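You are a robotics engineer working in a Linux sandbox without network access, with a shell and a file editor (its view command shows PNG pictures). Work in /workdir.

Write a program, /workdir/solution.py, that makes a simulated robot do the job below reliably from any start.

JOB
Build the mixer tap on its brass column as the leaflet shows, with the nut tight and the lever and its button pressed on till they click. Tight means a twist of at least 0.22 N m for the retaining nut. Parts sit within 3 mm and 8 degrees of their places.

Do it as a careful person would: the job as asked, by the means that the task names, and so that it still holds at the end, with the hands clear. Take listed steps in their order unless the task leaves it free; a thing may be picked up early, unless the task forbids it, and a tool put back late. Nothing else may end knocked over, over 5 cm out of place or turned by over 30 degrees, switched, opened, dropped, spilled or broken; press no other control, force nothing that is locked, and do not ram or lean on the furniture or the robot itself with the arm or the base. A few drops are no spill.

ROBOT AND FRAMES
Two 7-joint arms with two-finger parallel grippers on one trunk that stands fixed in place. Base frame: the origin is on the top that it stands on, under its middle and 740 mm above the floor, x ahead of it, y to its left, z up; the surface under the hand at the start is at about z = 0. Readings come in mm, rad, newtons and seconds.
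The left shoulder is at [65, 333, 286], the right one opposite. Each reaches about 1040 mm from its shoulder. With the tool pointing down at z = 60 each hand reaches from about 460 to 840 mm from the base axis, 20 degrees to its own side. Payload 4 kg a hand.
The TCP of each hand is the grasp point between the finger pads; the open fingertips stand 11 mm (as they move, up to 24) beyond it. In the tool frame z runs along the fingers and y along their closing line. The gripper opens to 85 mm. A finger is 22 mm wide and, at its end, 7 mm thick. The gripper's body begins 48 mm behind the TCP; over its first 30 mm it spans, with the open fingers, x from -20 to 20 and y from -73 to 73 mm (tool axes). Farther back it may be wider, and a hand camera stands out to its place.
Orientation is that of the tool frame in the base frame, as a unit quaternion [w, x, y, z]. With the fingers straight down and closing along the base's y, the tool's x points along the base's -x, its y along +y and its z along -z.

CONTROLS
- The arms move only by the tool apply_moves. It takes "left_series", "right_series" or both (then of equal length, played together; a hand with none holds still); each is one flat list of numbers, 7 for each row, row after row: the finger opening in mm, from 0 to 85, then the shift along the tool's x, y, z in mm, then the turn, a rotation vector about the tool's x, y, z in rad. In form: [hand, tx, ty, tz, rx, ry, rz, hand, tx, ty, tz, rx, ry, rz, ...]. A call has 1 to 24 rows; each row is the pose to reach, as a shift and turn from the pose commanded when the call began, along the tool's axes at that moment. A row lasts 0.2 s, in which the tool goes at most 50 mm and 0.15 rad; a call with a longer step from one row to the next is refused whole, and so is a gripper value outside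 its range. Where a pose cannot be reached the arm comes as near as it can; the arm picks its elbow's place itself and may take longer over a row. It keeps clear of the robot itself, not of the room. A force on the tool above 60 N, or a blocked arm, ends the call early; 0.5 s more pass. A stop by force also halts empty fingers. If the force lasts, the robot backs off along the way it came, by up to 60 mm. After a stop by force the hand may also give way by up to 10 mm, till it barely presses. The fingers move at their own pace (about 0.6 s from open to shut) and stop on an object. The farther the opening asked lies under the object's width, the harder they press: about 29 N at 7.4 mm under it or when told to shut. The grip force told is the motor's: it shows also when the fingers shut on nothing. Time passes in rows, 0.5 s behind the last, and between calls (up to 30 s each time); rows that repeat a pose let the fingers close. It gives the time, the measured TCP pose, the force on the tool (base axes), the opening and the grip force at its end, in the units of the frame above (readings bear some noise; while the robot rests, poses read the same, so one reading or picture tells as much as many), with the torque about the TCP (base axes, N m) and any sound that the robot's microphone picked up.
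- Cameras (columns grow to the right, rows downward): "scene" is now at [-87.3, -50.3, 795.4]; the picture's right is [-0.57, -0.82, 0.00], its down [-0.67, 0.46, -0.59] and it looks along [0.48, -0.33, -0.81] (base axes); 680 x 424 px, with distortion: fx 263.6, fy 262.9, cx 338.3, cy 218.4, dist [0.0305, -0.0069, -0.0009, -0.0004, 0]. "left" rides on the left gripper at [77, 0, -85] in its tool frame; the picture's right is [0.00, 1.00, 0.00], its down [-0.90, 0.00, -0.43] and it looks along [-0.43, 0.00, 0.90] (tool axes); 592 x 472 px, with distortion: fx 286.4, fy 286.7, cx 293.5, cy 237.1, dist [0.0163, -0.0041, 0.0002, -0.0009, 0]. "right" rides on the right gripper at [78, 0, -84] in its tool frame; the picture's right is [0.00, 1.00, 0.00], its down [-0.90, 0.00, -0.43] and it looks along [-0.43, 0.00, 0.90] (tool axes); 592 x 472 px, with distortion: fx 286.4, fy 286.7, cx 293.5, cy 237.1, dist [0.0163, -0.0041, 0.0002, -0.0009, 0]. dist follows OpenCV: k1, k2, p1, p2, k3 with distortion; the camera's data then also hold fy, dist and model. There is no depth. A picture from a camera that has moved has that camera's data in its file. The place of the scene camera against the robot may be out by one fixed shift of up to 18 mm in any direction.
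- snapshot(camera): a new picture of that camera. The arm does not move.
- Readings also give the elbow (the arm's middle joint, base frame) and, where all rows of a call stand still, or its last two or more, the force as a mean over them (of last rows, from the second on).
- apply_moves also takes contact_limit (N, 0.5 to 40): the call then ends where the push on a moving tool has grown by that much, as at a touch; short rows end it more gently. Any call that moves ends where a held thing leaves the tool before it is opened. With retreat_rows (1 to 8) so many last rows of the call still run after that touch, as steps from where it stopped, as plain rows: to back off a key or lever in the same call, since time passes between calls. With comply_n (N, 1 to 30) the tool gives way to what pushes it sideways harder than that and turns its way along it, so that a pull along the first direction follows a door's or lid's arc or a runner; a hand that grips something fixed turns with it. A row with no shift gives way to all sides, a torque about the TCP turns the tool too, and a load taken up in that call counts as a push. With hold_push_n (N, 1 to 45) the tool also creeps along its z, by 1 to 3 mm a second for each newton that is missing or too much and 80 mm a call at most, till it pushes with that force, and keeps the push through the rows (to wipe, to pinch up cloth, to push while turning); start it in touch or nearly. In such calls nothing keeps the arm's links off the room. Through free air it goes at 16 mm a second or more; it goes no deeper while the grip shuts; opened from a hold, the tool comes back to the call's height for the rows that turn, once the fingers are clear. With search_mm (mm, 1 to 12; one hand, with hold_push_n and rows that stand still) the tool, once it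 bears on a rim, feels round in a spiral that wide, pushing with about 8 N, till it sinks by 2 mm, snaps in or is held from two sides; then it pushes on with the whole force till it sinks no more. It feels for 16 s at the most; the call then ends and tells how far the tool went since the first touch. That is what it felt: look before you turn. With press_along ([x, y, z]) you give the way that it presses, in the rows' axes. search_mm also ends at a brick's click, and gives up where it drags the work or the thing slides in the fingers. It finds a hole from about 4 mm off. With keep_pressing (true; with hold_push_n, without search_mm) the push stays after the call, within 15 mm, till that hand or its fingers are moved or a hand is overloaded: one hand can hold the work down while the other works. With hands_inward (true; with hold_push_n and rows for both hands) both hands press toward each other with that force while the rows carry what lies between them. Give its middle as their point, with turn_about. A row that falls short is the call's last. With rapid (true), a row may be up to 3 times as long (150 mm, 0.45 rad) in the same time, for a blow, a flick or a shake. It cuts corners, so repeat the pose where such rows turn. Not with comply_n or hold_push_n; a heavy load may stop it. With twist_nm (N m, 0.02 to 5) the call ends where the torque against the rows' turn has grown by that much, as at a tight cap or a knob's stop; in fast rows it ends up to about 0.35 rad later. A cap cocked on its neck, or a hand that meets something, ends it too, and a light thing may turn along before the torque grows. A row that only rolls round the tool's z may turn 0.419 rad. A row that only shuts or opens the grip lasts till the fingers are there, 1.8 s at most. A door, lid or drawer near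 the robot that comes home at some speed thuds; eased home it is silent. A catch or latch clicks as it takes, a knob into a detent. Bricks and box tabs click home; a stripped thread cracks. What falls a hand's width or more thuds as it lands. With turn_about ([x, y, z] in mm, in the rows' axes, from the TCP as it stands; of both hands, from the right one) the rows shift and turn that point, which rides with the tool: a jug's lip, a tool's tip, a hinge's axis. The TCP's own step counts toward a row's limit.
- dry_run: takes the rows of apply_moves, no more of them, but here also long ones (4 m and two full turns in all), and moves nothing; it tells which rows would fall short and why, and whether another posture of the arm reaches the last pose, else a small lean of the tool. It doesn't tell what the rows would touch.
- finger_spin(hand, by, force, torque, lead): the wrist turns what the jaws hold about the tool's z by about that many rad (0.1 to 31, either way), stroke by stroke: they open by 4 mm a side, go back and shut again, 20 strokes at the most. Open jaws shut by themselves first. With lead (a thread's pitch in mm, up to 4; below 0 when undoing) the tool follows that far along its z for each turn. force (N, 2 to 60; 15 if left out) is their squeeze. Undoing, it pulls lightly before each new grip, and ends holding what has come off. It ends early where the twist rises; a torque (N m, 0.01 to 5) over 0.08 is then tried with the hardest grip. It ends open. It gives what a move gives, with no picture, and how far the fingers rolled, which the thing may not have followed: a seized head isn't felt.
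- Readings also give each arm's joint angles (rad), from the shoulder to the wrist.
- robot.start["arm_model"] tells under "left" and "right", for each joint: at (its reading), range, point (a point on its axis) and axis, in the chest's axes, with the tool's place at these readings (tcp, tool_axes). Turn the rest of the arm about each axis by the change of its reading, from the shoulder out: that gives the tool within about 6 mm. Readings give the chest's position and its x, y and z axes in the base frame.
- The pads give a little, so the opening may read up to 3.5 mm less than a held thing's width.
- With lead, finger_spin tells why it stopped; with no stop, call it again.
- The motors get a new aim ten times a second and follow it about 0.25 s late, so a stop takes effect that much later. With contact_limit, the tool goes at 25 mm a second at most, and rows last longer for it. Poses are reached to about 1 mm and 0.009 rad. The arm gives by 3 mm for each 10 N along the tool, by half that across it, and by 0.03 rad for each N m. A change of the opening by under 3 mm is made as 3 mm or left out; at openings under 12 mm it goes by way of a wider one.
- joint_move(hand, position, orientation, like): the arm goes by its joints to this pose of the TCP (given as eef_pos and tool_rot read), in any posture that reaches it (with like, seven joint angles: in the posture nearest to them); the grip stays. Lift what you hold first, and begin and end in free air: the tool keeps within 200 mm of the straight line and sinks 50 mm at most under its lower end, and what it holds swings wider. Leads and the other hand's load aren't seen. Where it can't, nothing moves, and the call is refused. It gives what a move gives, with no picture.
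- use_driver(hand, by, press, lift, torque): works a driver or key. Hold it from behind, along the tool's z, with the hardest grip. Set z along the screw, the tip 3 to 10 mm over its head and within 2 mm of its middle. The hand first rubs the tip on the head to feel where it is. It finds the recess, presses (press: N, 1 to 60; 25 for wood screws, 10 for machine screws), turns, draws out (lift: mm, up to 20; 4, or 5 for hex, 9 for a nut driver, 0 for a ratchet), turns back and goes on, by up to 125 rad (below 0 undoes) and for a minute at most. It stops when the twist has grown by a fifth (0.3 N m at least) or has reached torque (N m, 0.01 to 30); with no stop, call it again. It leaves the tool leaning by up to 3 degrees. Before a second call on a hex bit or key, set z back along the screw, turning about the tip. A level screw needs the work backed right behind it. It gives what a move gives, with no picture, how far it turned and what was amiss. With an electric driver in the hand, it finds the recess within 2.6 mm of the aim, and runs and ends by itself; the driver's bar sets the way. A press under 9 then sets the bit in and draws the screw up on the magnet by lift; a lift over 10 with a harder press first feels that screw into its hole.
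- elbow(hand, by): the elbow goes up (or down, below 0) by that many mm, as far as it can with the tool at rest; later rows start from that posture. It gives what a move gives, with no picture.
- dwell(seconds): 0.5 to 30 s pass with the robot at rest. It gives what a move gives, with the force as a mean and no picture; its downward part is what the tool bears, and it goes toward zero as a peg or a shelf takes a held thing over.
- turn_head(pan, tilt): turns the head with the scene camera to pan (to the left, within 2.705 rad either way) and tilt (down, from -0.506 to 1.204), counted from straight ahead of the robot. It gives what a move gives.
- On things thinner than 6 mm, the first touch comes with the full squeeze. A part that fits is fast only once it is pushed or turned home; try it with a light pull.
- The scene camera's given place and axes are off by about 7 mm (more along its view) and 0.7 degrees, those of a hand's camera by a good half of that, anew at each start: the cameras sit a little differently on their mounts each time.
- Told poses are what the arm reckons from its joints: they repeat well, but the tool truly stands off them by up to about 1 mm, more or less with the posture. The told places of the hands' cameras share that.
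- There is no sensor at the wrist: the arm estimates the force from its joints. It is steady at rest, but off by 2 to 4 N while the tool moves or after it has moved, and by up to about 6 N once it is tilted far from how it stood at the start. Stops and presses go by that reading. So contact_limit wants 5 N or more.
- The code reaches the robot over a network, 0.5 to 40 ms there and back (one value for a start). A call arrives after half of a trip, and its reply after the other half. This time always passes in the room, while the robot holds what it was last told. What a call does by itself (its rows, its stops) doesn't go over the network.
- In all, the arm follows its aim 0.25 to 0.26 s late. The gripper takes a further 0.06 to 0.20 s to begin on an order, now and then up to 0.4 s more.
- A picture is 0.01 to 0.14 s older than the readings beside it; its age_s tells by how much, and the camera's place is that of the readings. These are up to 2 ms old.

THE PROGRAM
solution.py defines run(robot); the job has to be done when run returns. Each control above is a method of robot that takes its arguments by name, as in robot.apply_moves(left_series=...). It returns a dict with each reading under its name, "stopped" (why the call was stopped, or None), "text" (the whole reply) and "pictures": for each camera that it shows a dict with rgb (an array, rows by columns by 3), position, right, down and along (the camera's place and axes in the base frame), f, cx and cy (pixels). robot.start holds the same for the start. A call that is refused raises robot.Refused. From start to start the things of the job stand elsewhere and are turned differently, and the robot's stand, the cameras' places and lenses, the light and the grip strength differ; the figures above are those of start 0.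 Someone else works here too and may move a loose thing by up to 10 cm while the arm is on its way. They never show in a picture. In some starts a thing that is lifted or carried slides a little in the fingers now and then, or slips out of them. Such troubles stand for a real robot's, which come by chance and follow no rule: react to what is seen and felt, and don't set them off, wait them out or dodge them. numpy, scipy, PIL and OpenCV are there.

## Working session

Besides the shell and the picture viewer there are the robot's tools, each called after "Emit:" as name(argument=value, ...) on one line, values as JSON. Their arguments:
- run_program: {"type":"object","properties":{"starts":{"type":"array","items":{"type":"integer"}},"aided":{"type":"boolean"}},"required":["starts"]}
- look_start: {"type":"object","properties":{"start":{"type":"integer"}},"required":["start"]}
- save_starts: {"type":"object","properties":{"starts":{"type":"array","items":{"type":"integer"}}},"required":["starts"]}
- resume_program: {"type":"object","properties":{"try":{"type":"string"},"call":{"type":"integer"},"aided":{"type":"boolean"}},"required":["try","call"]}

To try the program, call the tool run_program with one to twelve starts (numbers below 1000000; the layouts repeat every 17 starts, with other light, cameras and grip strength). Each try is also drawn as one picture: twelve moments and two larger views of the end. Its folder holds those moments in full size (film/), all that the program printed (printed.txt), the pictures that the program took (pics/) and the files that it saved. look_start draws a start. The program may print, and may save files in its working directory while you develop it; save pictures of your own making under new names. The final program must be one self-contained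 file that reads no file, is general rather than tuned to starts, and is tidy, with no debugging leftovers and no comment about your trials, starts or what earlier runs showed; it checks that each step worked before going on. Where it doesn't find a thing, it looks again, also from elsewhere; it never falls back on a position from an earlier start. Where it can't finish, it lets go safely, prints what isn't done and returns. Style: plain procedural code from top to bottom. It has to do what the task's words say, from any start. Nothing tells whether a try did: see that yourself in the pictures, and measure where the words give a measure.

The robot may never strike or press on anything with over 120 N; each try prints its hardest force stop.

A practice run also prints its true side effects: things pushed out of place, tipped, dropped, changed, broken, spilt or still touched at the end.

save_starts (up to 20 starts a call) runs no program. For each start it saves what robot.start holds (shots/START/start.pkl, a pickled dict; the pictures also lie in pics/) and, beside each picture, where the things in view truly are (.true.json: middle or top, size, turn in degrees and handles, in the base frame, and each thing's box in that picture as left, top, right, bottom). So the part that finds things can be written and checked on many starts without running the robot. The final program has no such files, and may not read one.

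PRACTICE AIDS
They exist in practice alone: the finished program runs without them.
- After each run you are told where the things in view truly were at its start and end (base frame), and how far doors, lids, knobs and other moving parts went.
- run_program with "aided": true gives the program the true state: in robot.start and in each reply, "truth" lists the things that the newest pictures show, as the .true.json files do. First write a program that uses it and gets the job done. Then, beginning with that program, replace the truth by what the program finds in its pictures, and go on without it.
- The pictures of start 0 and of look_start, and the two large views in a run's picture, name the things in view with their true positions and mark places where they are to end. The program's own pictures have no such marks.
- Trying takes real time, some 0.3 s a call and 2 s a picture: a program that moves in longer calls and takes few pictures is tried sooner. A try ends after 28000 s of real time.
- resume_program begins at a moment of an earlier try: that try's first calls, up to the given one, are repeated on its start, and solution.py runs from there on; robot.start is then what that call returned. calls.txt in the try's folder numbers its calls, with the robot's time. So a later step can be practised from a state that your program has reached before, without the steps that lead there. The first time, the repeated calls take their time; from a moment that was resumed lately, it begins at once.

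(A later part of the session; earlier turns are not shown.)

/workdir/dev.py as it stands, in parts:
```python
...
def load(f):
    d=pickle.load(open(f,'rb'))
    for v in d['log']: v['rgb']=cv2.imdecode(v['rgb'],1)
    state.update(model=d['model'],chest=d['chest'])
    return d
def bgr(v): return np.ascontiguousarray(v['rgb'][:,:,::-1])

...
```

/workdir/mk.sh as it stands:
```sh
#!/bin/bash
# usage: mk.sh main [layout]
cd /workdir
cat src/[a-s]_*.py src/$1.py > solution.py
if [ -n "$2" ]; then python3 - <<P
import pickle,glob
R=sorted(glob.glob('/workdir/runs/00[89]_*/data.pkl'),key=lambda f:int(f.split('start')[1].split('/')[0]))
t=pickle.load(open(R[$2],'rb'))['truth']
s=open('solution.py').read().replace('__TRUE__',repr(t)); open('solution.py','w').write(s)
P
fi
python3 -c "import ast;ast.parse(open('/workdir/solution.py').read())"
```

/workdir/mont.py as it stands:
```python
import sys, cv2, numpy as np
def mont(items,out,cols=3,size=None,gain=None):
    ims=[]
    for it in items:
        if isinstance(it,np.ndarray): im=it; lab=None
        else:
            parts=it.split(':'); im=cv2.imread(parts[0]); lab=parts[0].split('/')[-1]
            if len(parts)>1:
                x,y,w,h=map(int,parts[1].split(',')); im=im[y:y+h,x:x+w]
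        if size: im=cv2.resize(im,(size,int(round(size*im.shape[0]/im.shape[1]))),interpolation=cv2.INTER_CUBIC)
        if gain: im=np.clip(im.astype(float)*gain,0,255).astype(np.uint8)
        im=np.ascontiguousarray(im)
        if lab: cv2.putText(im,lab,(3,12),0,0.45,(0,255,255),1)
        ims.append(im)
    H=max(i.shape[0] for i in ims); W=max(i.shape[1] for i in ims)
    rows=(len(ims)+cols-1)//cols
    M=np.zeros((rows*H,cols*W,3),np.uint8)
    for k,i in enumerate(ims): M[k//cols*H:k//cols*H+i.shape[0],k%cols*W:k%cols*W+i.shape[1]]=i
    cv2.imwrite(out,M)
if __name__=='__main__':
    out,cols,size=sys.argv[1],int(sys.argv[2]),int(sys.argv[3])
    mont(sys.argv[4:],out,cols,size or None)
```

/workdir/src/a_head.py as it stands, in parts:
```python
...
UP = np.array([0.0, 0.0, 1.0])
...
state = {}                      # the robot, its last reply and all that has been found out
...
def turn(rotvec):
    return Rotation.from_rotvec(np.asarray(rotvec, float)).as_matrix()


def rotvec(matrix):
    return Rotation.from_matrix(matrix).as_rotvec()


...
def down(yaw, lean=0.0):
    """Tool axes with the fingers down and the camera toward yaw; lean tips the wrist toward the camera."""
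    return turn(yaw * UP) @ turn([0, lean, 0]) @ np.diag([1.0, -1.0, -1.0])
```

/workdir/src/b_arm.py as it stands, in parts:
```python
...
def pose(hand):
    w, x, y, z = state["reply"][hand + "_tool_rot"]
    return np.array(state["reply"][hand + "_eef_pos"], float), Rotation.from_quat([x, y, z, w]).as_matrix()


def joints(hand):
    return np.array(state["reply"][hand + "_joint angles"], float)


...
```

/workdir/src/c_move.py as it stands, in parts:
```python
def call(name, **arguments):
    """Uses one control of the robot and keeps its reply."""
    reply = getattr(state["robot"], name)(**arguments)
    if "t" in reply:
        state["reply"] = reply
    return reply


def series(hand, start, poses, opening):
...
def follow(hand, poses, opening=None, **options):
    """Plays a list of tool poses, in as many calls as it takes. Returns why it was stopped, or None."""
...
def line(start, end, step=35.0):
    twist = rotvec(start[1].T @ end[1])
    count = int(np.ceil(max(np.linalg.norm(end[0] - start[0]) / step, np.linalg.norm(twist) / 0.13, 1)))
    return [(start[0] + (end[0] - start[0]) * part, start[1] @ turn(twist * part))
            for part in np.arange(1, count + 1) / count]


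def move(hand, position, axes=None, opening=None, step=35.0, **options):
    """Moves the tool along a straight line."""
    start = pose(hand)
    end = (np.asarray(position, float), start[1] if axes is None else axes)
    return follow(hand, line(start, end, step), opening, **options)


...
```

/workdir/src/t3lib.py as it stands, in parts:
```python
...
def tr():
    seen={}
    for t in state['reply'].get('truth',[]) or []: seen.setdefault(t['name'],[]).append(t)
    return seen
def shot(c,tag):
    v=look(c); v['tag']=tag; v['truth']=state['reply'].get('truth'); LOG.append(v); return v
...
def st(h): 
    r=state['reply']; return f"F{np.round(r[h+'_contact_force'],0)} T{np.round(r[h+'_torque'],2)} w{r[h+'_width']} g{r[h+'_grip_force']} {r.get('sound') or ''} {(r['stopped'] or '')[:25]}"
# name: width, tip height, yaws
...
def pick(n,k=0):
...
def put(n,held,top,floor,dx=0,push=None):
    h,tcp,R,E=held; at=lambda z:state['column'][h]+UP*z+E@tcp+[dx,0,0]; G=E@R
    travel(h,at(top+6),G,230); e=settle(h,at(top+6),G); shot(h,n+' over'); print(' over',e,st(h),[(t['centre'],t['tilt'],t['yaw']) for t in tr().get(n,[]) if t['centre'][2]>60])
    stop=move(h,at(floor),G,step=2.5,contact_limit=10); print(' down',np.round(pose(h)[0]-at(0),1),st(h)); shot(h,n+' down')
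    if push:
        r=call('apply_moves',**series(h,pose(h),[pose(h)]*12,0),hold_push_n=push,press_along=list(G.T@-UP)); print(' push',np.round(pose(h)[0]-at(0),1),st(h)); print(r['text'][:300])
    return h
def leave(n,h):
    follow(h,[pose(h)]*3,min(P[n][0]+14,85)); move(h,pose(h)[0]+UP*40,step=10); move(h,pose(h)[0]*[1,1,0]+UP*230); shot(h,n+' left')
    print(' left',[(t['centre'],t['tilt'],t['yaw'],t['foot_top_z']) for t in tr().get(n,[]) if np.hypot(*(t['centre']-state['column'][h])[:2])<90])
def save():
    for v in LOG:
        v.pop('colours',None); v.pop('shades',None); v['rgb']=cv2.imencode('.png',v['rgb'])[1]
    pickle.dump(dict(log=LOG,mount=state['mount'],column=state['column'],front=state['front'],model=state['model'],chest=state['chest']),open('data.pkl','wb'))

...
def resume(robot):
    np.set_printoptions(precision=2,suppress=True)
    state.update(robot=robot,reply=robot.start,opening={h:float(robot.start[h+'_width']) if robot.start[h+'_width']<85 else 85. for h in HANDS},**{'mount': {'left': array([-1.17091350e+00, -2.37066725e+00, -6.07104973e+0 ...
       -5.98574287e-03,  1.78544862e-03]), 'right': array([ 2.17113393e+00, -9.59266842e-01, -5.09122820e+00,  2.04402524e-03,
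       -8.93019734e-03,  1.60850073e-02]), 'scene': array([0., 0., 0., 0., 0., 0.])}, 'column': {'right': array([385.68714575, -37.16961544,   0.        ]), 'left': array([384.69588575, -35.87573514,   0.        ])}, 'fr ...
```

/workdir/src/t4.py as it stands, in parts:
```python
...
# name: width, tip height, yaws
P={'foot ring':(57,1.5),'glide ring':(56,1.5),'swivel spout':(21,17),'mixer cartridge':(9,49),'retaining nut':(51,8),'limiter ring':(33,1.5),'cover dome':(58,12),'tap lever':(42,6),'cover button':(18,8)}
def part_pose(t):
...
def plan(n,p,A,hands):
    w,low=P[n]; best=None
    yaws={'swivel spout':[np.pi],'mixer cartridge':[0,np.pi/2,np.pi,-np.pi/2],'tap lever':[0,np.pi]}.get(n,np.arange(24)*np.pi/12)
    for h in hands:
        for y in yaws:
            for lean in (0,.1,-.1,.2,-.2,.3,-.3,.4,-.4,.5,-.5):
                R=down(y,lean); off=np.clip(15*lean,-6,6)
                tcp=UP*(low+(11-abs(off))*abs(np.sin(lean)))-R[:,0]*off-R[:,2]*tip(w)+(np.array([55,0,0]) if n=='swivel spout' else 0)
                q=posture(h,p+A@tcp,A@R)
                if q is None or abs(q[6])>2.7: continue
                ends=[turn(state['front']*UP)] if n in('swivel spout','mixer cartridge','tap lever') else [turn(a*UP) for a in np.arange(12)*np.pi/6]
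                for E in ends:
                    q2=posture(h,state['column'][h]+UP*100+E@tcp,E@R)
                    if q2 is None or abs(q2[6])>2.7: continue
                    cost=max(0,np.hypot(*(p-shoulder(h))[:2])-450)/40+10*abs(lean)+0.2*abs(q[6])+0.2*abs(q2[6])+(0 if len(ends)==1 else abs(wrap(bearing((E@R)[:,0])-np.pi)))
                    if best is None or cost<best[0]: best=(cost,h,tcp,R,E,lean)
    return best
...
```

Emit:
resume_program(try="013_start12", call=151, aided=true)

```text
start 12: the program ran to its end; ended at 294 s after 80 calls; force stops 0; side effects: mixer nut is still touched; picture: runs/014_start12/film.png
truly, at the start (base frame, mm): foot ring middle [256.0, 257.0, 6.0], turned -141.0 degrees; glide ring middle [215.0, 409.0, 4.0], turned 38.0 degrees; swivel spout middle [237.0, 32.0, 28.0], turned -51.0 degrees; glide ring middle [176.0, -172.0, 4.0], turned 1.0 degrees; mixer cartridge middle [422.0, -273.0, 35.0], turned -109.0 degrees; limiter ring middle [146.0, 199.0, 5.0], turned 63.0 degrees; cover dome middle [378.0, -183.0, 22.0], turned 155.0 degrees; retaining nut middle [309.0, -475.0, 15.0], turned -6.0 degrees; tap lever middle [315.0, -301.0, 17.0], turned 29.0 degrees; cover button middle [142.0, -256.0, 8.0], turned -163.0 degrees; leaflet middle [608.0, -65.0, 133.0], turned -88.0 degrees; spout rest middle [395.0, 237.0, 23.0], turned 0.0 degrees
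truly, at the end (base frame, mm): foot ring middle [385.0, -35.0, 26.0], turned 63.0 degrees; glide ring middle [385.0, -35.0, 36.0], turned -179.0 degrees; swivel spout middle [311.0, -35.0, 78.0], turned -90.0 degrees; glide ring middle [385.0, -36.0, 87.0], turned -90.0 degrees; mixer cartridge middle [384.0, -36.0, 117.0], turned -90.0 degrees; limiter ring middle [146.0, 199.0, 5.0], turned 63.0 degrees; cover dome middle [378.0, -183.0, 22.0], turned 155.0 degrees; retaining nut middle [385.0, -35.0, 111.0], turned -150.0 degrees; tap lever middle [315.0, -301.0, 17.0], turned 29.0 degrees; cover button middle [142.0, -256.0, 8.0], turned -163.0 degrees; leaflet middle [608.0, -65.0, 133.0], turned -88.0 degrees; spout rest middle [395.0, 237.0, 23.0], turned 0.0 degrees; filter cartridge middle [285.0, 535.0, 48.0], turned 25.0 degrees; filter cartridge middle [355.0, 605.0, 48.0], turned 50.0 degrees
glide ring left lean 0 err [ 0.3  0.1 -0.1] F[0. 0. 1.] T[ 0.14  0.19 -0.01] w56.0 g31.4  
 up F[ 1. -0.  1.] T[ 0.12  0.16 -0.1 ] w56.0 g31.5  
 over [1.  0.5 0.6] F[ 2. -2.  0.] T[ 0.27  0.32 -0.03] w56.0 g31.8   [([385.0, -35.0, 108.0], 1, -90.0)]
 down [ 1.1 -0.8 82.2] F[0. 0. 7.] T[0.43 0.06 0.04] w56.0 g31.9  
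 left [([385.0, -35.0, 36.0], 0, -179.0, [32.0, 40.0]), ([385.0, -36.0, 87.0], 2, -90.0, [82.0, 92.0])]
mixer cartridge right lean 0 err [-0.2  0.3  0.3] F[2. 0. 2.] T[-0.07  0.36 -0.09] w8.8 g32.7  
 up F[-0.  0. -2.] T[-0.07  0.07 -0.06] w8.8 g32.1  
 over [ 0.  -0.1  0.3] F[ 1.  1. -2.] T[-0.1   0.27 -0.06] w8.8 g31.6   [([384.0, -36.0, 139.0], 0, -90.0)]
 down [-1.   0.7 82. ] F[ 0. -0.  0.] T[ 0.18  0.57 -0.21] w8.8 g32.1  stopped in row 12 (right 
 left [([384.0, -36.0, 117.0], 0, -90.0, [82.0, 152.0])]
retaining nut right lean 0 err [ 0.6 -0.3 -0.6] F[ 0.  0. -1.] T[-0.07  0.17 -0.09] w51.7 g32.1  
 up F[ 1.  2. -3.] T[-0.29  0.12  0.11] w51.7 g31.5  
 over [-0.2 -0.5  0.2] F[ 1.  0. -2.] T[-0.01  0.04 -0.05] w51.7 g31.7   [([385.0, -36.0, 168.0], 0, -150.0)]
 down [ 0.1  0.9 95.3] F[ 0. -0. -0.] T[0.2  0.24 0.  ] w51.2 g32.5  stopped in row 6 (right h
t: 293.6
left_eef_pos: [360.1, 329.8, 330.1]
left_tool_rot: [-0.001, 1.0, -0.001, 0.001]
left_contact_force: [0.3, -1.0, 1.6]
left_mean force: [0.39, -0.89, 1.47]
left_torque: [0.42, 0.01, 0.05]
left_width: 70.0
left_grip_force: 0.0
left_joint angles: [0.672, -0.045, 0.648, 1.82, 0.031, 1.354, -0.028]
left_elbow: [52.0, 344.9, 705.9]
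right_eef_pos: [385.8, -36.3, 123.8]
right_tool_rot: [0.0, 0.0, 1.0, 0.001]
right_contact_force: [0.8, 1.9, -1.2]
right_mean force: [0.6, 1.32, -0.94]
right_torque: [0.18, 0.28, -0.01]
right_width: 51.2
right_grip_force: 31.7
right_joint angles: [0.204, 0.682, -0.82, 1.787, 0.607, 0.941, 1.859]
right_elbow: [318.1, -284.0, 614.9]
chest position: [0.0, 0.2, 285.8]
chest axes: [[1.0, 0.0, 0.0], [0.0, 1.0, 0.0], [0.0, 0.0, 1.0]]
head pan, tilt: [0.052, 1.154]
```

```bash
cd /workdir && python3 - <<'E'
s=open('src/t3lib.py').read()
open('src/t4.py','w').write(s+'''
def run(robot):
    resume(robot); h='right'; n='retaining nut'
    try:
        for k in range(7):
            r=call('finger_spin',hand=h,by=3.14,force=20,torque=0.35,lead=1.5); shot(h,'spin')
            T=r['text']; print(k,pose(h)[0],joints(h)[6],st(h),[(t['centre'],t['tilt'],t['yaw'],t['foot_top_z']) for t in tr().get(n,[])]); print([l for l in T.split(chr(10)) if not l.startswith(('left_','right_','chest','head','t:'))], [k for k in r if not k.startswith(('left_','right_','chest','head'))] if k==0 else '')
    finally: save()
''')
E
./mk.sh t4 12; tail -1 runs/014_start12/calls.txt
```

```text
231 293.6 s dwell
```

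Emit:
resume_program(try="014_start12", call=231, aided=true)

```text
start 12: the program ran to its end; ended at 409 s after 14 calls; force stops 0; side effects: none; picture: runs/015_start12/film.png
truly, at the start (base frame, mm): foot ring middle [256.0, 257.0, 6.0], turned -141.0 degrees; glide ring middle [215.0, 409.0, 4.0], turned 38.0 degrees; swivel spout middle [237.0, 32.0, 28.0], turned -51.0 degrees; glide ring middle [176.0, -172.0, 4.0], turned 1.0 degrees; mixer cartridge middle [422.0, -273.0, 35.0], turned -109.0 degrees; limiter ring middle [146.0, 199.0, 5.0], turned 63.0 degrees; cover dome middle [378.0, -183.0, 22.0], turned 155.0 degrees; retaining nut middle [309.0, -475.0, 15.0], turned -6.0 degrees; tap lever middle [315.0, -301.0, 17.0], turned 29.0 degrees; cover button middle [142.0, -256.0, 8.0], turned -163.0 degrees; leaflet middle [608.0, -65.0, 133.0], turned -88.0 degrees; spout rest middle [395.0, 237.0, 23.0], turned 0.0 degrees
truly, at the end (base frame, mm): foot ring middle [385.0, -35.0, 26.0], turned 63.0 degrees; glide ring middle [385.0, -35.0, 36.0], turned -179.0 degrees; swivel spout middle [311.0, -35.0, 78.0], turned -90.0 degrees; glide ring middle [385.0, -36.0, 87.0], turned -90.0 degrees; mixer cartridge middle [384.0, -36.0, 117.0], turned -90.0 degrees; limiter ring middle [146.0, 199.0, 5.0], turned 63.0 degrees; cover dome middle [378.0, -183.0, 22.0], turned 155.0 degrees; retaining nut middle [385.0, -35.0, 106.0], turned -167.0 degrees; tap lever middle [315.0, -301.0, 17.0], turned 29.0 degrees; cover button middle [142.0, -256.0, 8.0], turned -163.0 degrees; leaflet middle [608.0, -65.0, 133.0], turned -88.0 degrees; spout rest middle [395.0, 237.0, 23.0], turned 0.0 degrees; filter cartridge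 middle [285.0, 535.0, 48.0], turned 25.0 degrees; filter cartridge middle [355.0, 605.0, 48.0], turned 50.0 degrees
0 [385.  -36.9 122.8] -0.716 F[ 1.  1. -1.] T[-0.28  0.29 -0.1 ] w64.8 g0.1   [([385.0, -35.0, 110.0], 0, 30.0, [95.0, 125.0])]
['fingers rolled: 3.142', 'strokes: 2'] ['stopped', 'text', 't', 'fingers rolled', 'strokes', 'truth', 'pictures']
1 [384.7 -35.7 122.6] -0.668 F[ 1.  1. -1.] T[-0.26  0.32 -0.19] w64.8 g0.0   [([385.0, -35.0, 109.0], 0, -151.0, [94.0, 124.0])]
['fingers rolled: 3.142', 'strokes: 3'] 
2 [385.3 -35.8 121.7] -0.66 F[ 1.  1. -2.] T[-0.22  0.29 -0.05] w64.8 g0.0   [([385.0, -35.0, 109.0], 0, 29.0, [94.0, 124.0])]
['fingers rolled: 3.142', 'strokes: 3'] 
3 [385.7 -35.8 120.9] -0.651 F[ 2.  1. -1.] T[-0.13  0.14 -0.05] w64.8 g0.2   [([385.0, -35.0, 108.0], 0, -151.0, [93.0, 123.0])]
['fingers rolled: 3.142', 'strokes: 3'] 
4 [384.7 -35.9 120.2] -0.656 F[-1.  1. -0.] T[-0.12  0.06 -0.07] w64.8 g0.0   [([385.0, -35.0, 107.0], 0, 27.0, [92.0, 122.0])]
['fingers rolled: 3.142', 'strokes: 3'] 
5 [385.7 -35.6 119.4] -0.653 F[1. 1. 1.] T[-0.12  0.26  0.07] w64.4 g0.2   [([385.0, -35.0, 106.0], 0, -155.0, [91.0, 121.0])]
['fingers rolled: 3.142', 'strokes: 3'] 
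6 [386.1 -35.8 119.5] -0.773 F[ 1.  0. -0.] T[ 0.08  0.08 -0.23] w64.0 g0.0  the twist at the wrist ro [([385.0, -35.0, 106.0], 0, -167.0, [91.0, 121.0])]
['fingers rolled: 0.017', 'strokes: 2', 'stopped: the twist at the wrist rose to the torque asked for']
```

```bash
cd /workdir && python3 - <<'E'
s=open('src/t3lib.py').read()
open('src/t4.py','w').write(s+'''
def run(robot):
    resume(robot); h='right'; n='retaining nut'
    p,A=pose(h)
    follow(h,[(p,A)]*3,0); print(st(h))
    for a in (0,0.01,0.02,0.03,0.04,0.06,0.08,0.1,0.13,0.16,0.2,0.25,0.3,0.4,0.5,0.7,1.0):
        follow(h,[(p,A@turn([0,0,a]))]*3 if a<0.45 else line(pose(h),(p,A@turn([0,0,a])))); call('snapshot',camera=h)
        print(a,round(rotvec(A.T@pose(h)[1])[2],3),st(h),[(t['yaw']) for t in tr().get(n,[])])
''')
E
./mk.sh t4 12; tail -1 runs/015_start12/calls.txt
```

```text
245 409.2 s snapshot
```

Emit:
resume_program(try="015_start12", call=245, aided=true)

```text
start 12: the program ran to its end; ended at 430 s after 35 calls; force stops 0; side effects: mixer nut is still touched; picture: runs/016_start12/film.png
truly, at the start (base frame, mm): foot ring middle [256.0, 257.0, 6.0], turned -141.0 degrees; glide ring middle [215.0, 409.0, 4.0], turned 38.0 degrees; swivel spout middle [237.0, 32.0, 28.0], turned -51.0 degrees; glide ring middle [176.0, -172.0, 4.0], turned 1.0 degrees; mixer cartridge middle [422.0, -273.0, 35.0], turned -109.0 degrees; limiter ring middle [146.0, 199.0, 5.0], turned 63.0 degrees; cover dome middle [378.0, -183.0, 22.0], turned 155.0 degrees; retaining nut middle [309.0, -475.0, 15.0], turned -6.0 degrees; tap lever middle [315.0, -301.0, 17.0], turned 29.0 degrees; cover button middle [142.0, -256.0, 8.0], turned -163.0 degrees; leaflet middle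 [608.0, -65.0, 133.0], turned -88.0 degrees; spout rest middle [395.0, 237.0, 23.0], turned 0.0 degrees
truly, at the end (base frame, mm): foot ring middle [385.0, -35.0, 26.0], turned 63.0 degrees; glide ring middle [385.0, -35.0, 36.0], turned -179.0 degrees; swivel spout middle [311.0, -35.0, 78.0], turned -90.0 degrees; glide ring middle [385.0, -36.0, 87.0], turned -90.0 degrees; mixer cartridge middle [384.0, -36.0, 117.0], turned -90.0 degrees; limiter ring middle [146.0, 199.0, 5.0], turned 63.0 degrees; cover dome middle [378.0, -183.0, 22.0], turned 155.0 degrees; retaining nut middle [385.0, -35.0, 106.0], turned -169.0 degrees; tap lever middle [315.0, -301.0, 17.0], turned 29.0 degrees; cover button middle [142.0, -256.0, 8.0], turned -163.0 degrees; leaflet middle [608.0, -65.0, 133.0], turned -88.0 degrees; spout rest middle [395.0, 237.0, 23.0], turned 0.0 degrees; filter cartridge middle [285.0, 535.0, 48.0], turned 25.0 degrees; filter cartridge middle [355.0, 605.0, 48.0], turned 50.0 degrees; filter cartridge middle [255.0, 625.0, 48.0], turned 0.0 degrees
F[0. 0. 1.] T[-0.06 -0.02 -0.58] w50.8 g31.7  
0 0.002 F[ 1.  0. -0.] T[ 0.56  0.06 -0.08] w50.8 g31.5   [-167.0]
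0.01 0.004 F[ 0.  1. -0.] T[-0.04  0.16 -0.13] w50.8 g31.9   [-167.0]
0.02 0.014 F[-2. -1.  1.] T[-0.05  0.05 -0.11] w50.4 g31.8   [-167.0]
0.03 0.024 F[-0. -0.  0.] T[0.1  0.15 0.17] w50.4 g31.6   [-167.0]
0.04 0.042 F[ 0. -1.  0.] T[0.09 0.05 0.12] w50.8 g31.5   [-167.0]
0.06 0.058 F[ 1. -3.  0.] T[ 0.42 -0.16  0.3 ] w50.8 g31.4   [-168.0]
0.08 0.08 F[ 4. -1. -1.] T[ 0.2  -0.1   0.46] w50.8 g31.7   [-168.0]
0.1 0.096 F[ 2. -1. -1.] T[ 0.07 -0.17  0.29] w50.8 g31.8   [-168.0]
0.13 0.129 F[ 3. -2. -1.] T[0.03 0.05 0.36] w51.2 g31.8   [-169.0]
0.16 0.161 F[-0. -2. -1.] T[-0.27  0.15  0.3 ] w51.2 g32.0   [-169.0]
0.2 0.204 F[-2. -1. -4.] T[ 0.18 -0.01  0.34] w51.7 g31.7   [-169.0]
0.25 0.255 F[-1. -2. -4.] T[ 0.11 -0.11  0.09] w51.7 g31.8   [-169.0]
0.3 0.306 F[ 0. -2. -1.] T[-0.62  0.25  0.13] w51.7 g31.8   [-169.0]
0.4 0.399 F[-1. -3. -1.] T[-0.25  0.27 -0.18] w50.8 g32.0   [-169.0]
0.5 0.482 F[-1. -5.  2.] T[-0.4   0.52  0.44] w50.8 g31.7   [-169.0]
0.7 0.712 F[-1. -5.  1.] T[0.   0.18 0.11] w51.7 g31.7   [-169.0]
1.0 0.995 F[-3. -2.  0.] T[-0.09  0.17  0.28] w51.7 g32.2   [-169.0]
```

```bash
cd /workdir && python3 - <<'E'
s=open('src/t3lib.py').read()
open('src/t4.py','w').write(s+'''
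def run(robot):
    resume(robot); h='right'; n='retaining nut'
    try:
        leave(n,h)
        n='limiter ring'; leave(n,put(n,pick(n),152,116))
        n='cover dome'; leave(n,put(n,pick(n),152,84))
        n='tap lever'; held=pick(n); h=put(n,held,152,120)
        p,A=pose(h)
        for f in (10,20,30):
            r=call('apply_moves',**series(h,pose(h),[pose(h)]*10,0),hold_push_n=f,press_along=list(A.T@-UP)); shot(h,'push'); print(f,np.round(pose(h)[0]-p,1),st(h),r[h+'_mean force'],[l for l in r['text'].split(chr(10)) if not l.startswith(('left_','right_','chest','head','t:'))],[(t['centre'],t['tilt'],t['yaw']) for t in tr().get(n,[])])
        leave(n,h)
    finally: save()
''')
E
./mk.sh t4 12
```

```text
(no output)
```

Emit:
resume_program(try="015_start12", call=245, aided=true)

```text
start 12: the program ran to its end; ended at 534 s after 96 calls; force stops 0; side effects: none; picture: runs/017_start12/film.png
truly, at the start (base frame, mm): foot ring middle [256.0, 257.0, 6.0], turned -141.0 degrees; glide ring middle [215.0, 409.0, 4.0], turned 38.0 degrees; swivel spout middle [237.0, 32.0, 28.0], turned -51.0 degrees; glide ring middle [176.0, -172.0, 4.0], turned 1.0 degrees; mixer cartridge middle [422.0, -273.0, 35.0], turned -109.0 degrees; limiter ring middle [146.0, 199.0, 5.0], turned 63.0 degrees; cover dome middle [378.0, -183.0, 22.0], turned 155.0 degrees; retaining nut middle [309.0, -475.0, 15.0], turned -6.0 degrees; tap lever middle [315.0, -301.0, 17.0], turned 29.0 degrees; cover button middle [142.0, -256.0, 8.0], turned -163.0 degrees; leaflet middle [608.0, -65.0, 133.0], turned -88.0 degrees; spout rest middle [395.0, 237.0, 23.0], turned 0.0 degrees
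truly, at the end (base frame, mm): foot ring middle [385.0, -35.0, 26.0], turned 63.0 degrees; glide ring middle [385.0, -35.0, 36.0], turned -178.0 degrees; swivel spout middle [311.0, -35.0, 78.0], turned -90.0 degrees; limiter ring middle [386.0, -36.0, 126.0], turned 150.0 degrees; cover dome middle [384.0, -35.0, 112.0], turned -60.0 degrees; tap lever middle [349.0, -35.0, 154.0], turned -91.0 degrees; cover button middle [142.0, -256.0, 8.0], turned -163.0 degrees; leaflet middle [608.0, -65.0, 133.0], turned -88.0 degrees; spout rest middle [395.0, 237.0, 23.0], turned 0.0 degrees; filter cartridge middle [285.0, 535.0, 48.0], turned 25.0 degrees; filter cartridge middle [355.0, 605.0, 48.0], turned 50.0 degrees; filter cartridge middle [255.0, 625.0, 48.0], turned 0.0 degrees
 left [([385.0, -35.0, 106.0], 0, -167.0, [91.0, 121.0])]
limiter ring right lean 0 err [0.4 0.3 0.3] F[ 0.  1. -1.] T[-0.02  0.07 -0.05] w33.6 g31.4  
 up F[ 2.  1. -1.] T[-0.06  0.5  -0.04] w33.6 g31.2  
 over [-0.4  0.1 -0. ] F[ 0.  1. -2.] T[0.06 0.25 0.  ] w33.6 g31.9   [([386.0, -36.0, 163.0], 0, 150.0)]
 down [ -0.3   0.3 120.7] F[-0. -0.  0.] T[-0.05  0.15 -0.22] w33.6 g31.8  stopped in row 17 (right 
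 left [([386.0, -36.0, 126.0], 0, 150.0, [121.0, 130.0])]
moved
cover dome right lean 0 err [-0.6 -0.5 -0.8] F[-1.  1. -0.] T[-0.15 -0.1  -0.09] w59.6 g32.2  
 up F[ 2.  1. -2.] T[-0.01  0.41 -0.08] w59.6 g31.7  
 over [ 0.9  0.4 -0.4] F[ 2.  0. -2.] T[-0.04  0.33 -0.1 ] w59.6 g31.8   [([386.0, -36.0, 179.0], 0, -60.0)]
 down [ 0.6  0.6 90.5] F[0. 0. 2.] T[-0.09  0.09 -0.09] w59.6 g31.6  stopped in row 10 (right 
 left [([384.0, -36.0, 112.0], 2, -60.0, [90.0, 135.0])]
tap lever right lean 0.1 err [0.4 0.2 0.3] F[ 0.  0. -0.] T[ 0.03  0.17 -0.27] w42.0 g32.0  
 up F[ 0. -0. -2.] T[-0.06  0.1  -0.01] w42.0 g32.1  
 over [ 0.5 -0.9  0.3] F[ 1.  1. -2.] T[-0.2   0.17 -0.02] w42.0 g32.0   [([348.0, -36.0, 175.0], 0, -91.0)]
 down [  0.5   0.4 137.9] F[-0.  1. -0.] T[-0.29 -0.07 -0.16] w42.0 g31.0  stopped in row 12 (right 
10 [ 0.2  0.4 -0.1] F[-1.  0.  9.] T[-0.34 -0.04 -0.13] w42.0 g31.8   [-1.39, -0.42, 8.27] ["right joints allow a turn about the tool's z of: [6.283, -1.745]"] [([349.0, -34.0, 154.0], 0, -91.0)]
20 [ 1.2  0.6 -5.7] F[-1. -1. 17.] T[-0.4   0.03 -0.01] w42.0 g31.8   [-2.2, -1.26, 15.97] ["right joints allow a turn about the tool's z of: [6.283, -1.745]"] [([349.0, -34.0, 154.0], 0, -91.0)]
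30 [  1.2   0.3 -10.8] F[-4. -4. 29.] T[-0.43  0.14 -0.01] w42.0 g31.0   [-3.12, -3.12, 26.38] ["right joints allow a turn about the tool's z of: [6.283, -1.745]", 'heard: snap'] [([349.0, -35.0, 153.0], 0, -91.0)]
 left [([349.0, -35.0, 154.0], 0, -91.0, [137.0, 171.0])]
```

```bash
cd /workdir && tail -16 runs/017_start12/calls.txt; python3 - <<'E'
s=open('src/t3lib.py').read().replace("r.get('sound')","r.get('heard')")
open('src/t3lib.py','w').write(s)
open('src/t4.py','w').write(s+'''
def press(h,n,top,fs):
    G=down(np.pi); c=state['column'][h]
    move(h,c+UP*(top+24+25),G,opening=0); move(h,c+UP*(top+24+4),G,step=5)
    move(h,c+UP*(top+24-10),G,step=2,contact_limit=6); p=pose(h)[0]; print('touch',p[2]-24.1,st(h))
    for f in fs:
        r=call('apply_moves',**series(h,pose(h),[pose(h)]*8,0),hold_push_n=f); print(f,np.round(pose(h)[0]-p,1),st(h),r[h+'_mean force'],[k for k in r if not k.startswith(('left_','right_','chest','head'))])
    move(h,pose(h)[0]+UP*10,step=5); move(h,c+UP*(top+24-10),G,step=2,contact_limit=6); print('touch',pose(h)[0][2]-24.1,st(h))
    move(h,pose(h)[0]+UP*10,step=5); leave(n,h)
def run(robot):
    resume(robot); h='right'; n='tap lever'
    try:
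        leave(n,h)
        press(h,n,166,(8,12,16,20,25,30,38))
        n='cover button'; h=put(n,pick(n),166,150); leave(n,h)
        press(h,n,180,(8,12,16,20,25,30))
    finally: save()
''')
E
./mk.sh t4 12
```

```text
326 517.1 s apply_moves
327 518.0 s apply_moves
328 518.9 s apply_moves
329 519.0 s snapshot
330 521.9 s apply_moves
331 521.9 s snapshot
332 524.5 s apply_moves
333 524.5 s snapshot
334 527.0 s apply_moves
335 527.0 s snapshot
336 529.5 s apply_moves
337 529.6 s snapshot
338 531.8 s apply_moves
339 533.1 s apply_moves
340 534.0 s apply_moves
341 534.0 s snapshot
```

```bash
cd /workdir && sed -n 326,333p runs/017_start12/calls.txt; grep -n snapshot runs/017_start12/calls.txt | tail -9
```

```text
326 517.1 s apply_moves
327 518.0 s apply_moves
328 518.9 s apply_moves
329 519.0 s snapshot
330 521.9 s apply_moves
331 521.9 s snapshot
332 524.5 s apply_moves
333 524.5 s snapshot
317:317 503.5 s snapshot
319:319 504.7 s snapshot
322:322 507.7 s snapshot
329:329 519.0 s snapshot
331:331 521.9 s snapshot
333:333 524.5 s snapshot
335:335 527.0 s snapshot
337:337 529.6 s snapshot
341:341 534.0 s snapshot
```

Emit:
resume_program(try="017_start12", call=331, aided=true)

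```text
start 12: the program crashed; ended at 561 s after 27 calls; force stops 0; side effects: none; picture: runs/018_start12/film.png
truly, at the start (base frame, mm): foot ring middle [256.0, 257.0, 6.0], turned -141.0 degrees; glide ring middle [215.0, 409.0, 4.0], turned 38.0 degrees; swivel spout middle [237.0, 32.0, 28.0], turned -51.0 degrees; glide ring middle [176.0, -172.0, 4.0], turned 1.0 degrees; mixer cartridge middle [422.0, -273.0, 35.0], turned -109.0 degrees; limiter ring middle [146.0, 199.0, 5.0], turned 63.0 degrees; cover dome middle [378.0, -183.0, 22.0], turned 155.0 degrees; retaining nut middle [309.0, -475.0, 15.0], turned -6.0 degrees; tap lever middle [315.0, -301.0, 17.0], turned 29.0 degrees; cover button middle [142.0, -256.0, 8.0], turned -163.0 degrees; leaflet middle [608.0, -65.0, 133.0], turned -88.0 degrees; spout rest middle [395.0, 237.0, 23.0], turned 0.0 degrees
truly, at the end (base frame, mm): foot ring middle [385.0, -35.0, 26.0], turned 63.0 degrees; glide ring middle [385.0, -35.0, 36.0], turned -179.0 degrees; swivel spout middle [311.0, -35.0, 78.0], turned -90.0 degrees; glide ring middle [385.0, -36.0, 87.0], turned -90.0 degrees; limiter ring middle [386.0, -36.0, 126.0], turned 150.0 degrees; cover dome middle [385.0, -36.0, 112.0], turned -64.0 degrees; tap lever middle [349.0, -35.0, 153.0], turned -91.0 degrees; cover button middle [142.0, -256.0, 8.0], turned -163.0 degrees; spout rest middle [395.0, 237.0, 23.0], turned 0.0 degrees; filter cartridge middle [285.0, 535.0, 48.0], turned 25.0 degrees; filter cartridge middle [355.0, 605.0, 48.0], turned 50.0 degrees; filter cartridge middle [255.0, 625.0, 48.0], turned 0.0 degrees; leaflet middle [608.0, -65.0, 133.0], turned -88.0 degrees
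the tool's z of", 'heard', 'truth', 'pictures']
25 [ 0.2  0.  -1.2] F[-2. -5. 25.] T[-0.05  0.4   0.03] w0.0 g21.6   [-1.41, -5.08, 24.57] ['stopped', 'text', 't', "right joints allow a turn about the tool's z of", 'truth', 'pictures']
30 [ 0.2  0.1 -1.2] F[-2. -6. 29.] T[-0.07  0.41  0.05] w0.0 g22.0   [-2.28, -6.19, 29.49] ['stopped', 'text', 't', "right joints allow a turn about the tool's z of", 'truth', 'pictures']
38 [ 0.2  0.1 -1.2] F[-4. -8. 37.] T[-0.12  0.5   0.04] w0.0 g21.9   [-3.67, -7.88, 37.24] ['stopped', 'text', 't', "right joints allow a turn about the tool's z of", 'truth', 'pictures']
touch 164.4 F[1. 0. 1.] T[-0.05  0.16 -0.04] w0.0 g22.2  stopped in row 3 (right h
 left [([349.0, -35.0, 153.0], 0, -91.0, [136.0, 170.0])]
left hand would fall short: row 20, 21, 22, 23, 24 (row 20: the arm would meet the other arm; short by 21.0 mm and 0.017 rad; no clear postu
Traceback (most recent call last):
  File "solution.py", line 160, in reposture
    call("joint_move", hand=hand, position=[float(v) for v in position], orientation=[w, x, y, z],
    ~~~~^^^^^^^^^^^^^^^^^^^^^^^^^^^^^^^^^^^^^^^^^^^^^^^^^^^^^^^^^^^^^^^^^^^^^^^^^^^^^^^^^^^^^^^^^^
  File "solution.py", line 108, in call
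    reply = getattr(state["robot"], name)(**arguments)
Refused: it found no way there; nothing moved

During handling of the above exception, another exception occurred:

Traceback (most recent call last):
  File "solution.py", line 629, in run
    n='cover button'; h=put(n,pick(n),166,150); leave(n,h)
                              ~~~~^^^
  File "solution.py", line 585, in pick
    travel(h,g+UP*70,G,230,min(w+16,85)); shot(h,n+' hover')
    ~~~~~~^^^^^^^^^^^^^^^^^^^^^^^^^^^^^^
  File "solution.py", line 225, in travel
    reposture(hand, over_end, axes)
    ~~~~~~~~~^^^^^^^^^^^^^^^^^^^^^^
  File "solution.py", line 163, in reposture
    raise Trouble("the %s arm found no way: %s" % (hand, refusal))
<run_path>.Trouble: the left arm found no way: it found no way there; nothing moved
```

```bash
cd /workdir && head -9 runs/018_start12/printed.txt | cut -c1-110; python3 - <<'E'
s=open('src/t4.py').read()
s=s.replace(",[k for k in r if not k.startswith(('left_','right_','chest','head'))]","").replace("n='cover button'; h=put","n='cover button'; del state['column']['left']; h=put").replace("        leave(n,h)\n        press(h,n,166,(8,12,16,20,25,30,38))\n","")
s=s.replace("(0,.1,-.1,.2,-.2,.3,-.3,.4,-.4,.5,-.5)","(0,.1,-.1,.2,-.2,.3,-.3,.4,-.4,.5,-.5,.6,-.6)")
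open('src/t4.py','w').write(s)
E
./mk.sh t4 12; tail -8 runs/018_start12/calls.txt
```

```text
 left [([348.0, -35.0, 154.0], 0, -90.0, [137.0, 171.0])]
touch 165.6 F[1. 0. 2.] T[ 0.06  0.11 -0.05] w0.0 g22.2  stopped in row 5 (right h
8 [ 0.   0.3 -0.1] F[ 2. -1.  7.] T[-0.03  0.11 -0.04] w0.0 g21.9   [0.74, -0.92, 7.14] ['stopped', 'text', 't
12 [ 0.1  0.3 -0.2] F[ 1. -2. 13.] T[-0.07  0.15 -0.04] w0.0 g21.9   [0.7, -2.06, 11.71] ['stopped', 'text', '
16 [ 0.1  0.3 -0.3] F[-0. -3. 17.] T[-0.08  0.21 -0.05] w0.0 g21.7   [-0.01, -2.98, 15.85] ['stopped', 'text',
20 [ 0.2  0.  -1.2] F[-1. -4. 21.] T[-0.01  0.34  0.03] w0.0 g21.8 snap  [-0.54, -3.92, 19.37] ['stopped', 'te
25 [ 0.2  0.  -1.2] F[-2. -5. 25.] T[-0.05  0.4   0.03] w0.0 g21.6   [-1.41, -5.08, 24.57] ['stopped', 'text',
30 [ 0.2  0.1 -1.2] F[-2. -6. 29.] T[-0.07  0.41  0.05] w0.0 g22.0   [-2.28, -6.19, 29.49] ['stopped', 'text',
38 [ 0.2  0.1 -1.2] F[-4. -8. 37.] T[-0.12  0.5   0.04] w0.0 g21.9   [-3.67, -7.88, 37.24] ['stopped', 'text',
350 550.8 s apply_moves
351 551.5 s apply_moves
352 551.6 s snapshot
353 553.0 s dry_run
354 557.5 s apply_moves
355 560.5 s apply_moves
356 560.5 s dry_run
357 561.2 s apply_moves
```

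Emit:
resume_program(try="018_start12", call=352, aided=true)

```text
start 12: the program crashed; ended at 567 s after 14 calls; force stops 0; side effects: mixer button is still touched; picture: runs/019_start12/film.png
truly, at the start (base frame, mm): foot ring middle [256.0, 257.0, 6.0], turned -141.0 degrees; glide ring middle [215.0, 409.0, 4.0], turned 38.0 degrees; swivel spout middle [237.0, 32.0, 28.0], turned -51.0 degrees; glide ring middle [176.0, -172.0, 4.0], turned 1.0 degrees; mixer cartridge middle [422.0, -273.0, 35.0], turned -109.0 degrees; limiter ring middle [146.0, 199.0, 5.0], turned 63.0 degrees; cover dome middle [378.0, -183.0, 22.0], turned 155.0 degrees; retaining nut middle [309.0, -475.0, 15.0], turned -6.0 degrees; tap lever middle [315.0, -301.0, 17.0], turned 29.0 degrees; cover button middle [142.0, -256.0, 8.0], turned -163.0 degrees; leaflet middle [608.0, -65.0, 133.0], turned -88.0 degrees; spout rest middle [395.0, 237.0, 23.0], turned 0.0 degrees
truly, at the end (base frame, mm): foot ring middle [385.0, -35.0, 26.0], turned 63.0 degrees; glide ring middle [385.0, -35.0, 36.0], turned -179.0 degrees; swivel spout middle [311.0, -35.0, 78.0], turned -90.0 degrees; glide ring middle [385.0, -36.0, 87.0], turned -90.0 degrees; cover dome middle [385.0, -36.0, 112.0], turned -64.0 degrees; tap lever middle [349.0, -35.0, 153.0], turned -91.0 degrees; cover button middle [158.0, -5.0, 11.0], turned -20.0 degrees; spout rest middle [395.0, 237.0, 23.0], turned 0.0 degrees; filter cartridge middle [285.0, 535.0, 48.0], turned 25.0 degrees; leaflet middle [608.0, -65.0, 133.0], turned -88.0 degrees; filter cartridge middle [355.0, 605.0, 48.0], turned 50.0 degrees; filter cartridge middle [255.0, 625.0, 48.0], turned 0.0 degrees
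cover button right lean 0.5 err [0.1 0.3 0.1] F[ 1.  1. -0.] T[-0.31  0.17 -0.13] w17.6 g31.8  
 up F[ 0.  1. -3.] T[-0.28  0.25 -0.25] w17.6 g31.6  
Traceback (most recent call last):
  File "solution.py", line 627, in run
    n='cover button'; del state['column']['left']; h=put(n,pick(n),166,150); leave(n,h)
                                                     ~~~^^^^^^^^^^^^^^^^^^^
  File "solution.py", line 596, in put
    travel(h,at(top+6),G,230); e=settle(h,at(top+6),G); shot(h,n+' over'); print(' over',e,st(h),[(t['centre'],t['tilt'],t['yaw']) for t in tr().get(n,[]) if t['centre'][2]>60])
    ~~~~~~^^^^^^^^^^^^^^^^^^^
  File "solution.py", line 229, in travel
    raise Trouble("the %s arm was stopped on its way: %s" % (hand, stop))
<run_path>.Trouble: the right arm was stopped on its way: stopped in row 11 (right hand): the held thing left the tool; the commanded pose is now the measured one
```

```bash
cd /workdir && python3 - <<'E'
exec(open('dev.py').read())
d=load('runs/019_start12/data.pkl')
mont([bgr(v)[200:380,200:400] for v in d['log']],'v/a.png',4,390)
E
tail -14 runs/019_start12/calls.txt
```

```text
353 551.7 s dry_run
354 556.7 s apply_moves
355 558.2 s apply_moves
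356 558.2 s snapshot
357 559.2 s apply_moves
358 560.5 s apply_moves
359 560.6 s snapshot
360 561.7 s apply_moves
361 561.7 s snapshot
362 563.0 s apply_moves
363 564.6 s apply_moves
364 564.6 s snapshot
365 564.6 s dry_run
366 567.4 s apply_moves
```

View /workdir/v/a.png

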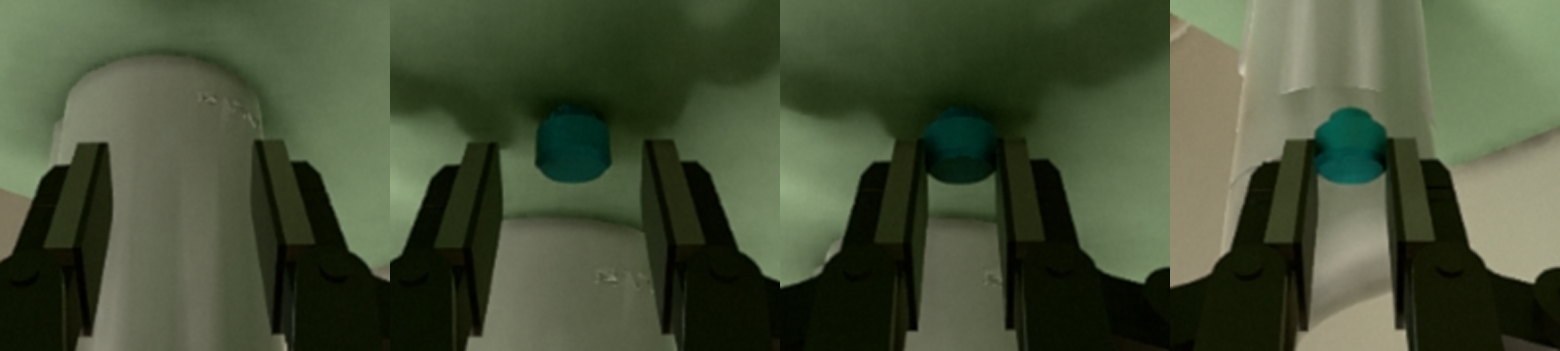

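View /workdir/runs/019_start12/film.png

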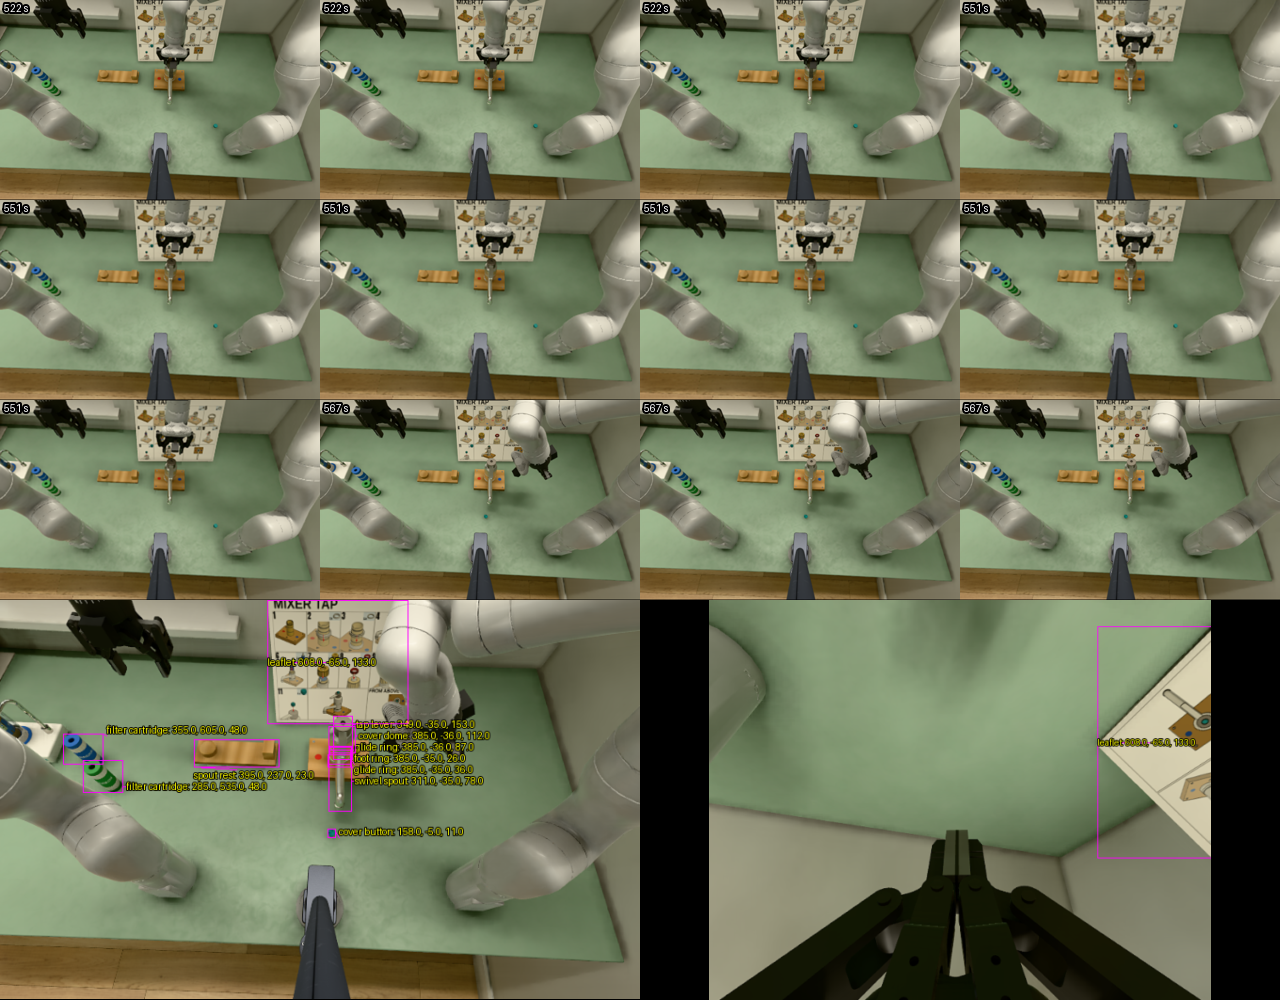

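```bash
cd /workdir && sed -i "s/'cover button':(18,8)/'cover button':(18,5)/" src/t4.py && ./mk.sh t4 12
```

```text
(no output)
```

Emit:
resume_program(try="018_start12", call=352, aided=true)

```text
start 12: the program ran to its end; ended at 609 s after 44 calls; force stops 0; side effects: none; picture: runs/020_start12/film.png
truly, at the start (base frame, mm): foot ring middle [256.0, 257.0, 6.0], turned -141.0 degrees; glide ring middle [215.0, 409.0, 4.0], turned 38.0 degrees; swivel spout middle [237.0, 32.0, 28.0], turned -51.0 degrees; glide ring middle [176.0, -172.0, 4.0], turned 1.0 degrees; mixer cartridge middle [422.0, -273.0, 35.0], turned -109.0 degrees; limiter ring middle [146.0, 199.0, 5.0], turned 63.0 degrees; cover dome middle [378.0, -183.0, 22.0], turned 155.0 degrees; retaining nut middle [309.0, -475.0, 15.0], turned -6.0 degrees; tap lever middle [315.0, -301.0, 17.0], turned 29.0 degrees; cover button middle [142.0, -256.0, 8.0], turned -163.0 degrees; leaflet middle [608.0, -65.0, 133.0], turned -88.0 degrees; spout rest middle [395.0, 237.0, 23.0], turned 0.0 degrees
truly, at the end (base frame, mm): foot ring middle [385.0, -35.0, 26.0], turned 63.0 degrees; glide ring middle [385.0, -35.0, 36.0], turned -179.0 degrees; swivel spout middle [311.0, -35.0, 78.0], turned -90.0 degrees; glide ring middle [385.0, -36.0, 87.0], turned -90.0 degrees; cover dome middle [385.0, -36.0, 112.0], turned -64.0 degrees; tap lever middle [349.0, -35.0, 153.0], turned -91.0 degrees; cover button middle [385.0, -36.0, 166.0], turned 1.0 degrees; leaflet middle [608.0, -65.0, 133.0], turned -88.0 degrees; spout rest middle [395.0, 237.0, 23.0], turned 0.0 degrees; filter cartridge middle [285.0, 535.0, 48.0], turned 25.0 degrees; filter cartridge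 middle [355.0, 605.0, 48.0], turned 50.0 degrees; filter cartridge middle [255.0, 625.0, 48.0], turned 0.0 degrees
cover button right lean 0.5 err [0.3 0.3 0.1] F[0. 1. 1.] T[-0.2   0.08  0.08] w18.1 g31.9  
 up F[ 2.  1. -0.] T[-0.03  0.3  -0.14] w18.1 g31.9  
 over [-0.8  0.1 -0.1] F[ 2. -0. -1.] T[ 0.12  0.18 -0.09] w18.1 g31.8   [([385.0, -36.0, 179.0], 2, 0.0)]
 down [ -0.5   0.4 160.3] F[ 1. -0.  1.] T[ 0.03  0.3  -0.04] w18.1 g31.7  stopped in row 8 (right h
 left [([385.0, -36.0, 167.0], 0, 1.0, [160.0, 175.0])]
touch 174.5 F[ 1.  0. -1.] T[-0.14  0.13 -0.04] w0.0 g25.7 snap stopped in row 7 (right h
8 [ 0.4  0.1 -0.7] F[-1. -2.  8.] T[-0.24  0.2  -0.1 ] w0.0 g21.7   [-0.83, -1.76, 7.59]
12 [ 0.4  0.1 -0.8] F[-2. -3. 12.] T[-0.24  0.24 -0.1 ] w0.0 g22.6   [-1.63, -2.73, 11.62]
16 [ 0.4  0.2 -0.8] F[-2. -4. 16.] T[-0.27  0.23 -0.1 ] w0.0 g22.5   [-2.44, -3.69, 15.74]
20 [ 0.4  0.2 -0.9] F[-3. -5. 20.] T[-0.29  0.28 -0.1 ] w0.0 g21.8   [-3.17, -4.6, 19.73]
25 [ 0.4  0.2 -0.9] F[-4. -6. 24.] T[-0.29  0.32 -0.1 ] w0.0 g21.9   [-4.08, -5.75, 24.55]
30 [ 0.4  0.3 -1. ] F[-5. -7. 30.] T[-0.33  0.36 -0.08] w0.0 g21.9   [-4.98, -6.89, 29.64]
touch 173.9 F[1. 1. 0.] T[-0.19  0.2  -0.16] w0.0 g22.7  stopped in row 2 (right h
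 left [([385.0, -36.0, 166.0], 0, 1.0, [159.0, 174.0])]
```

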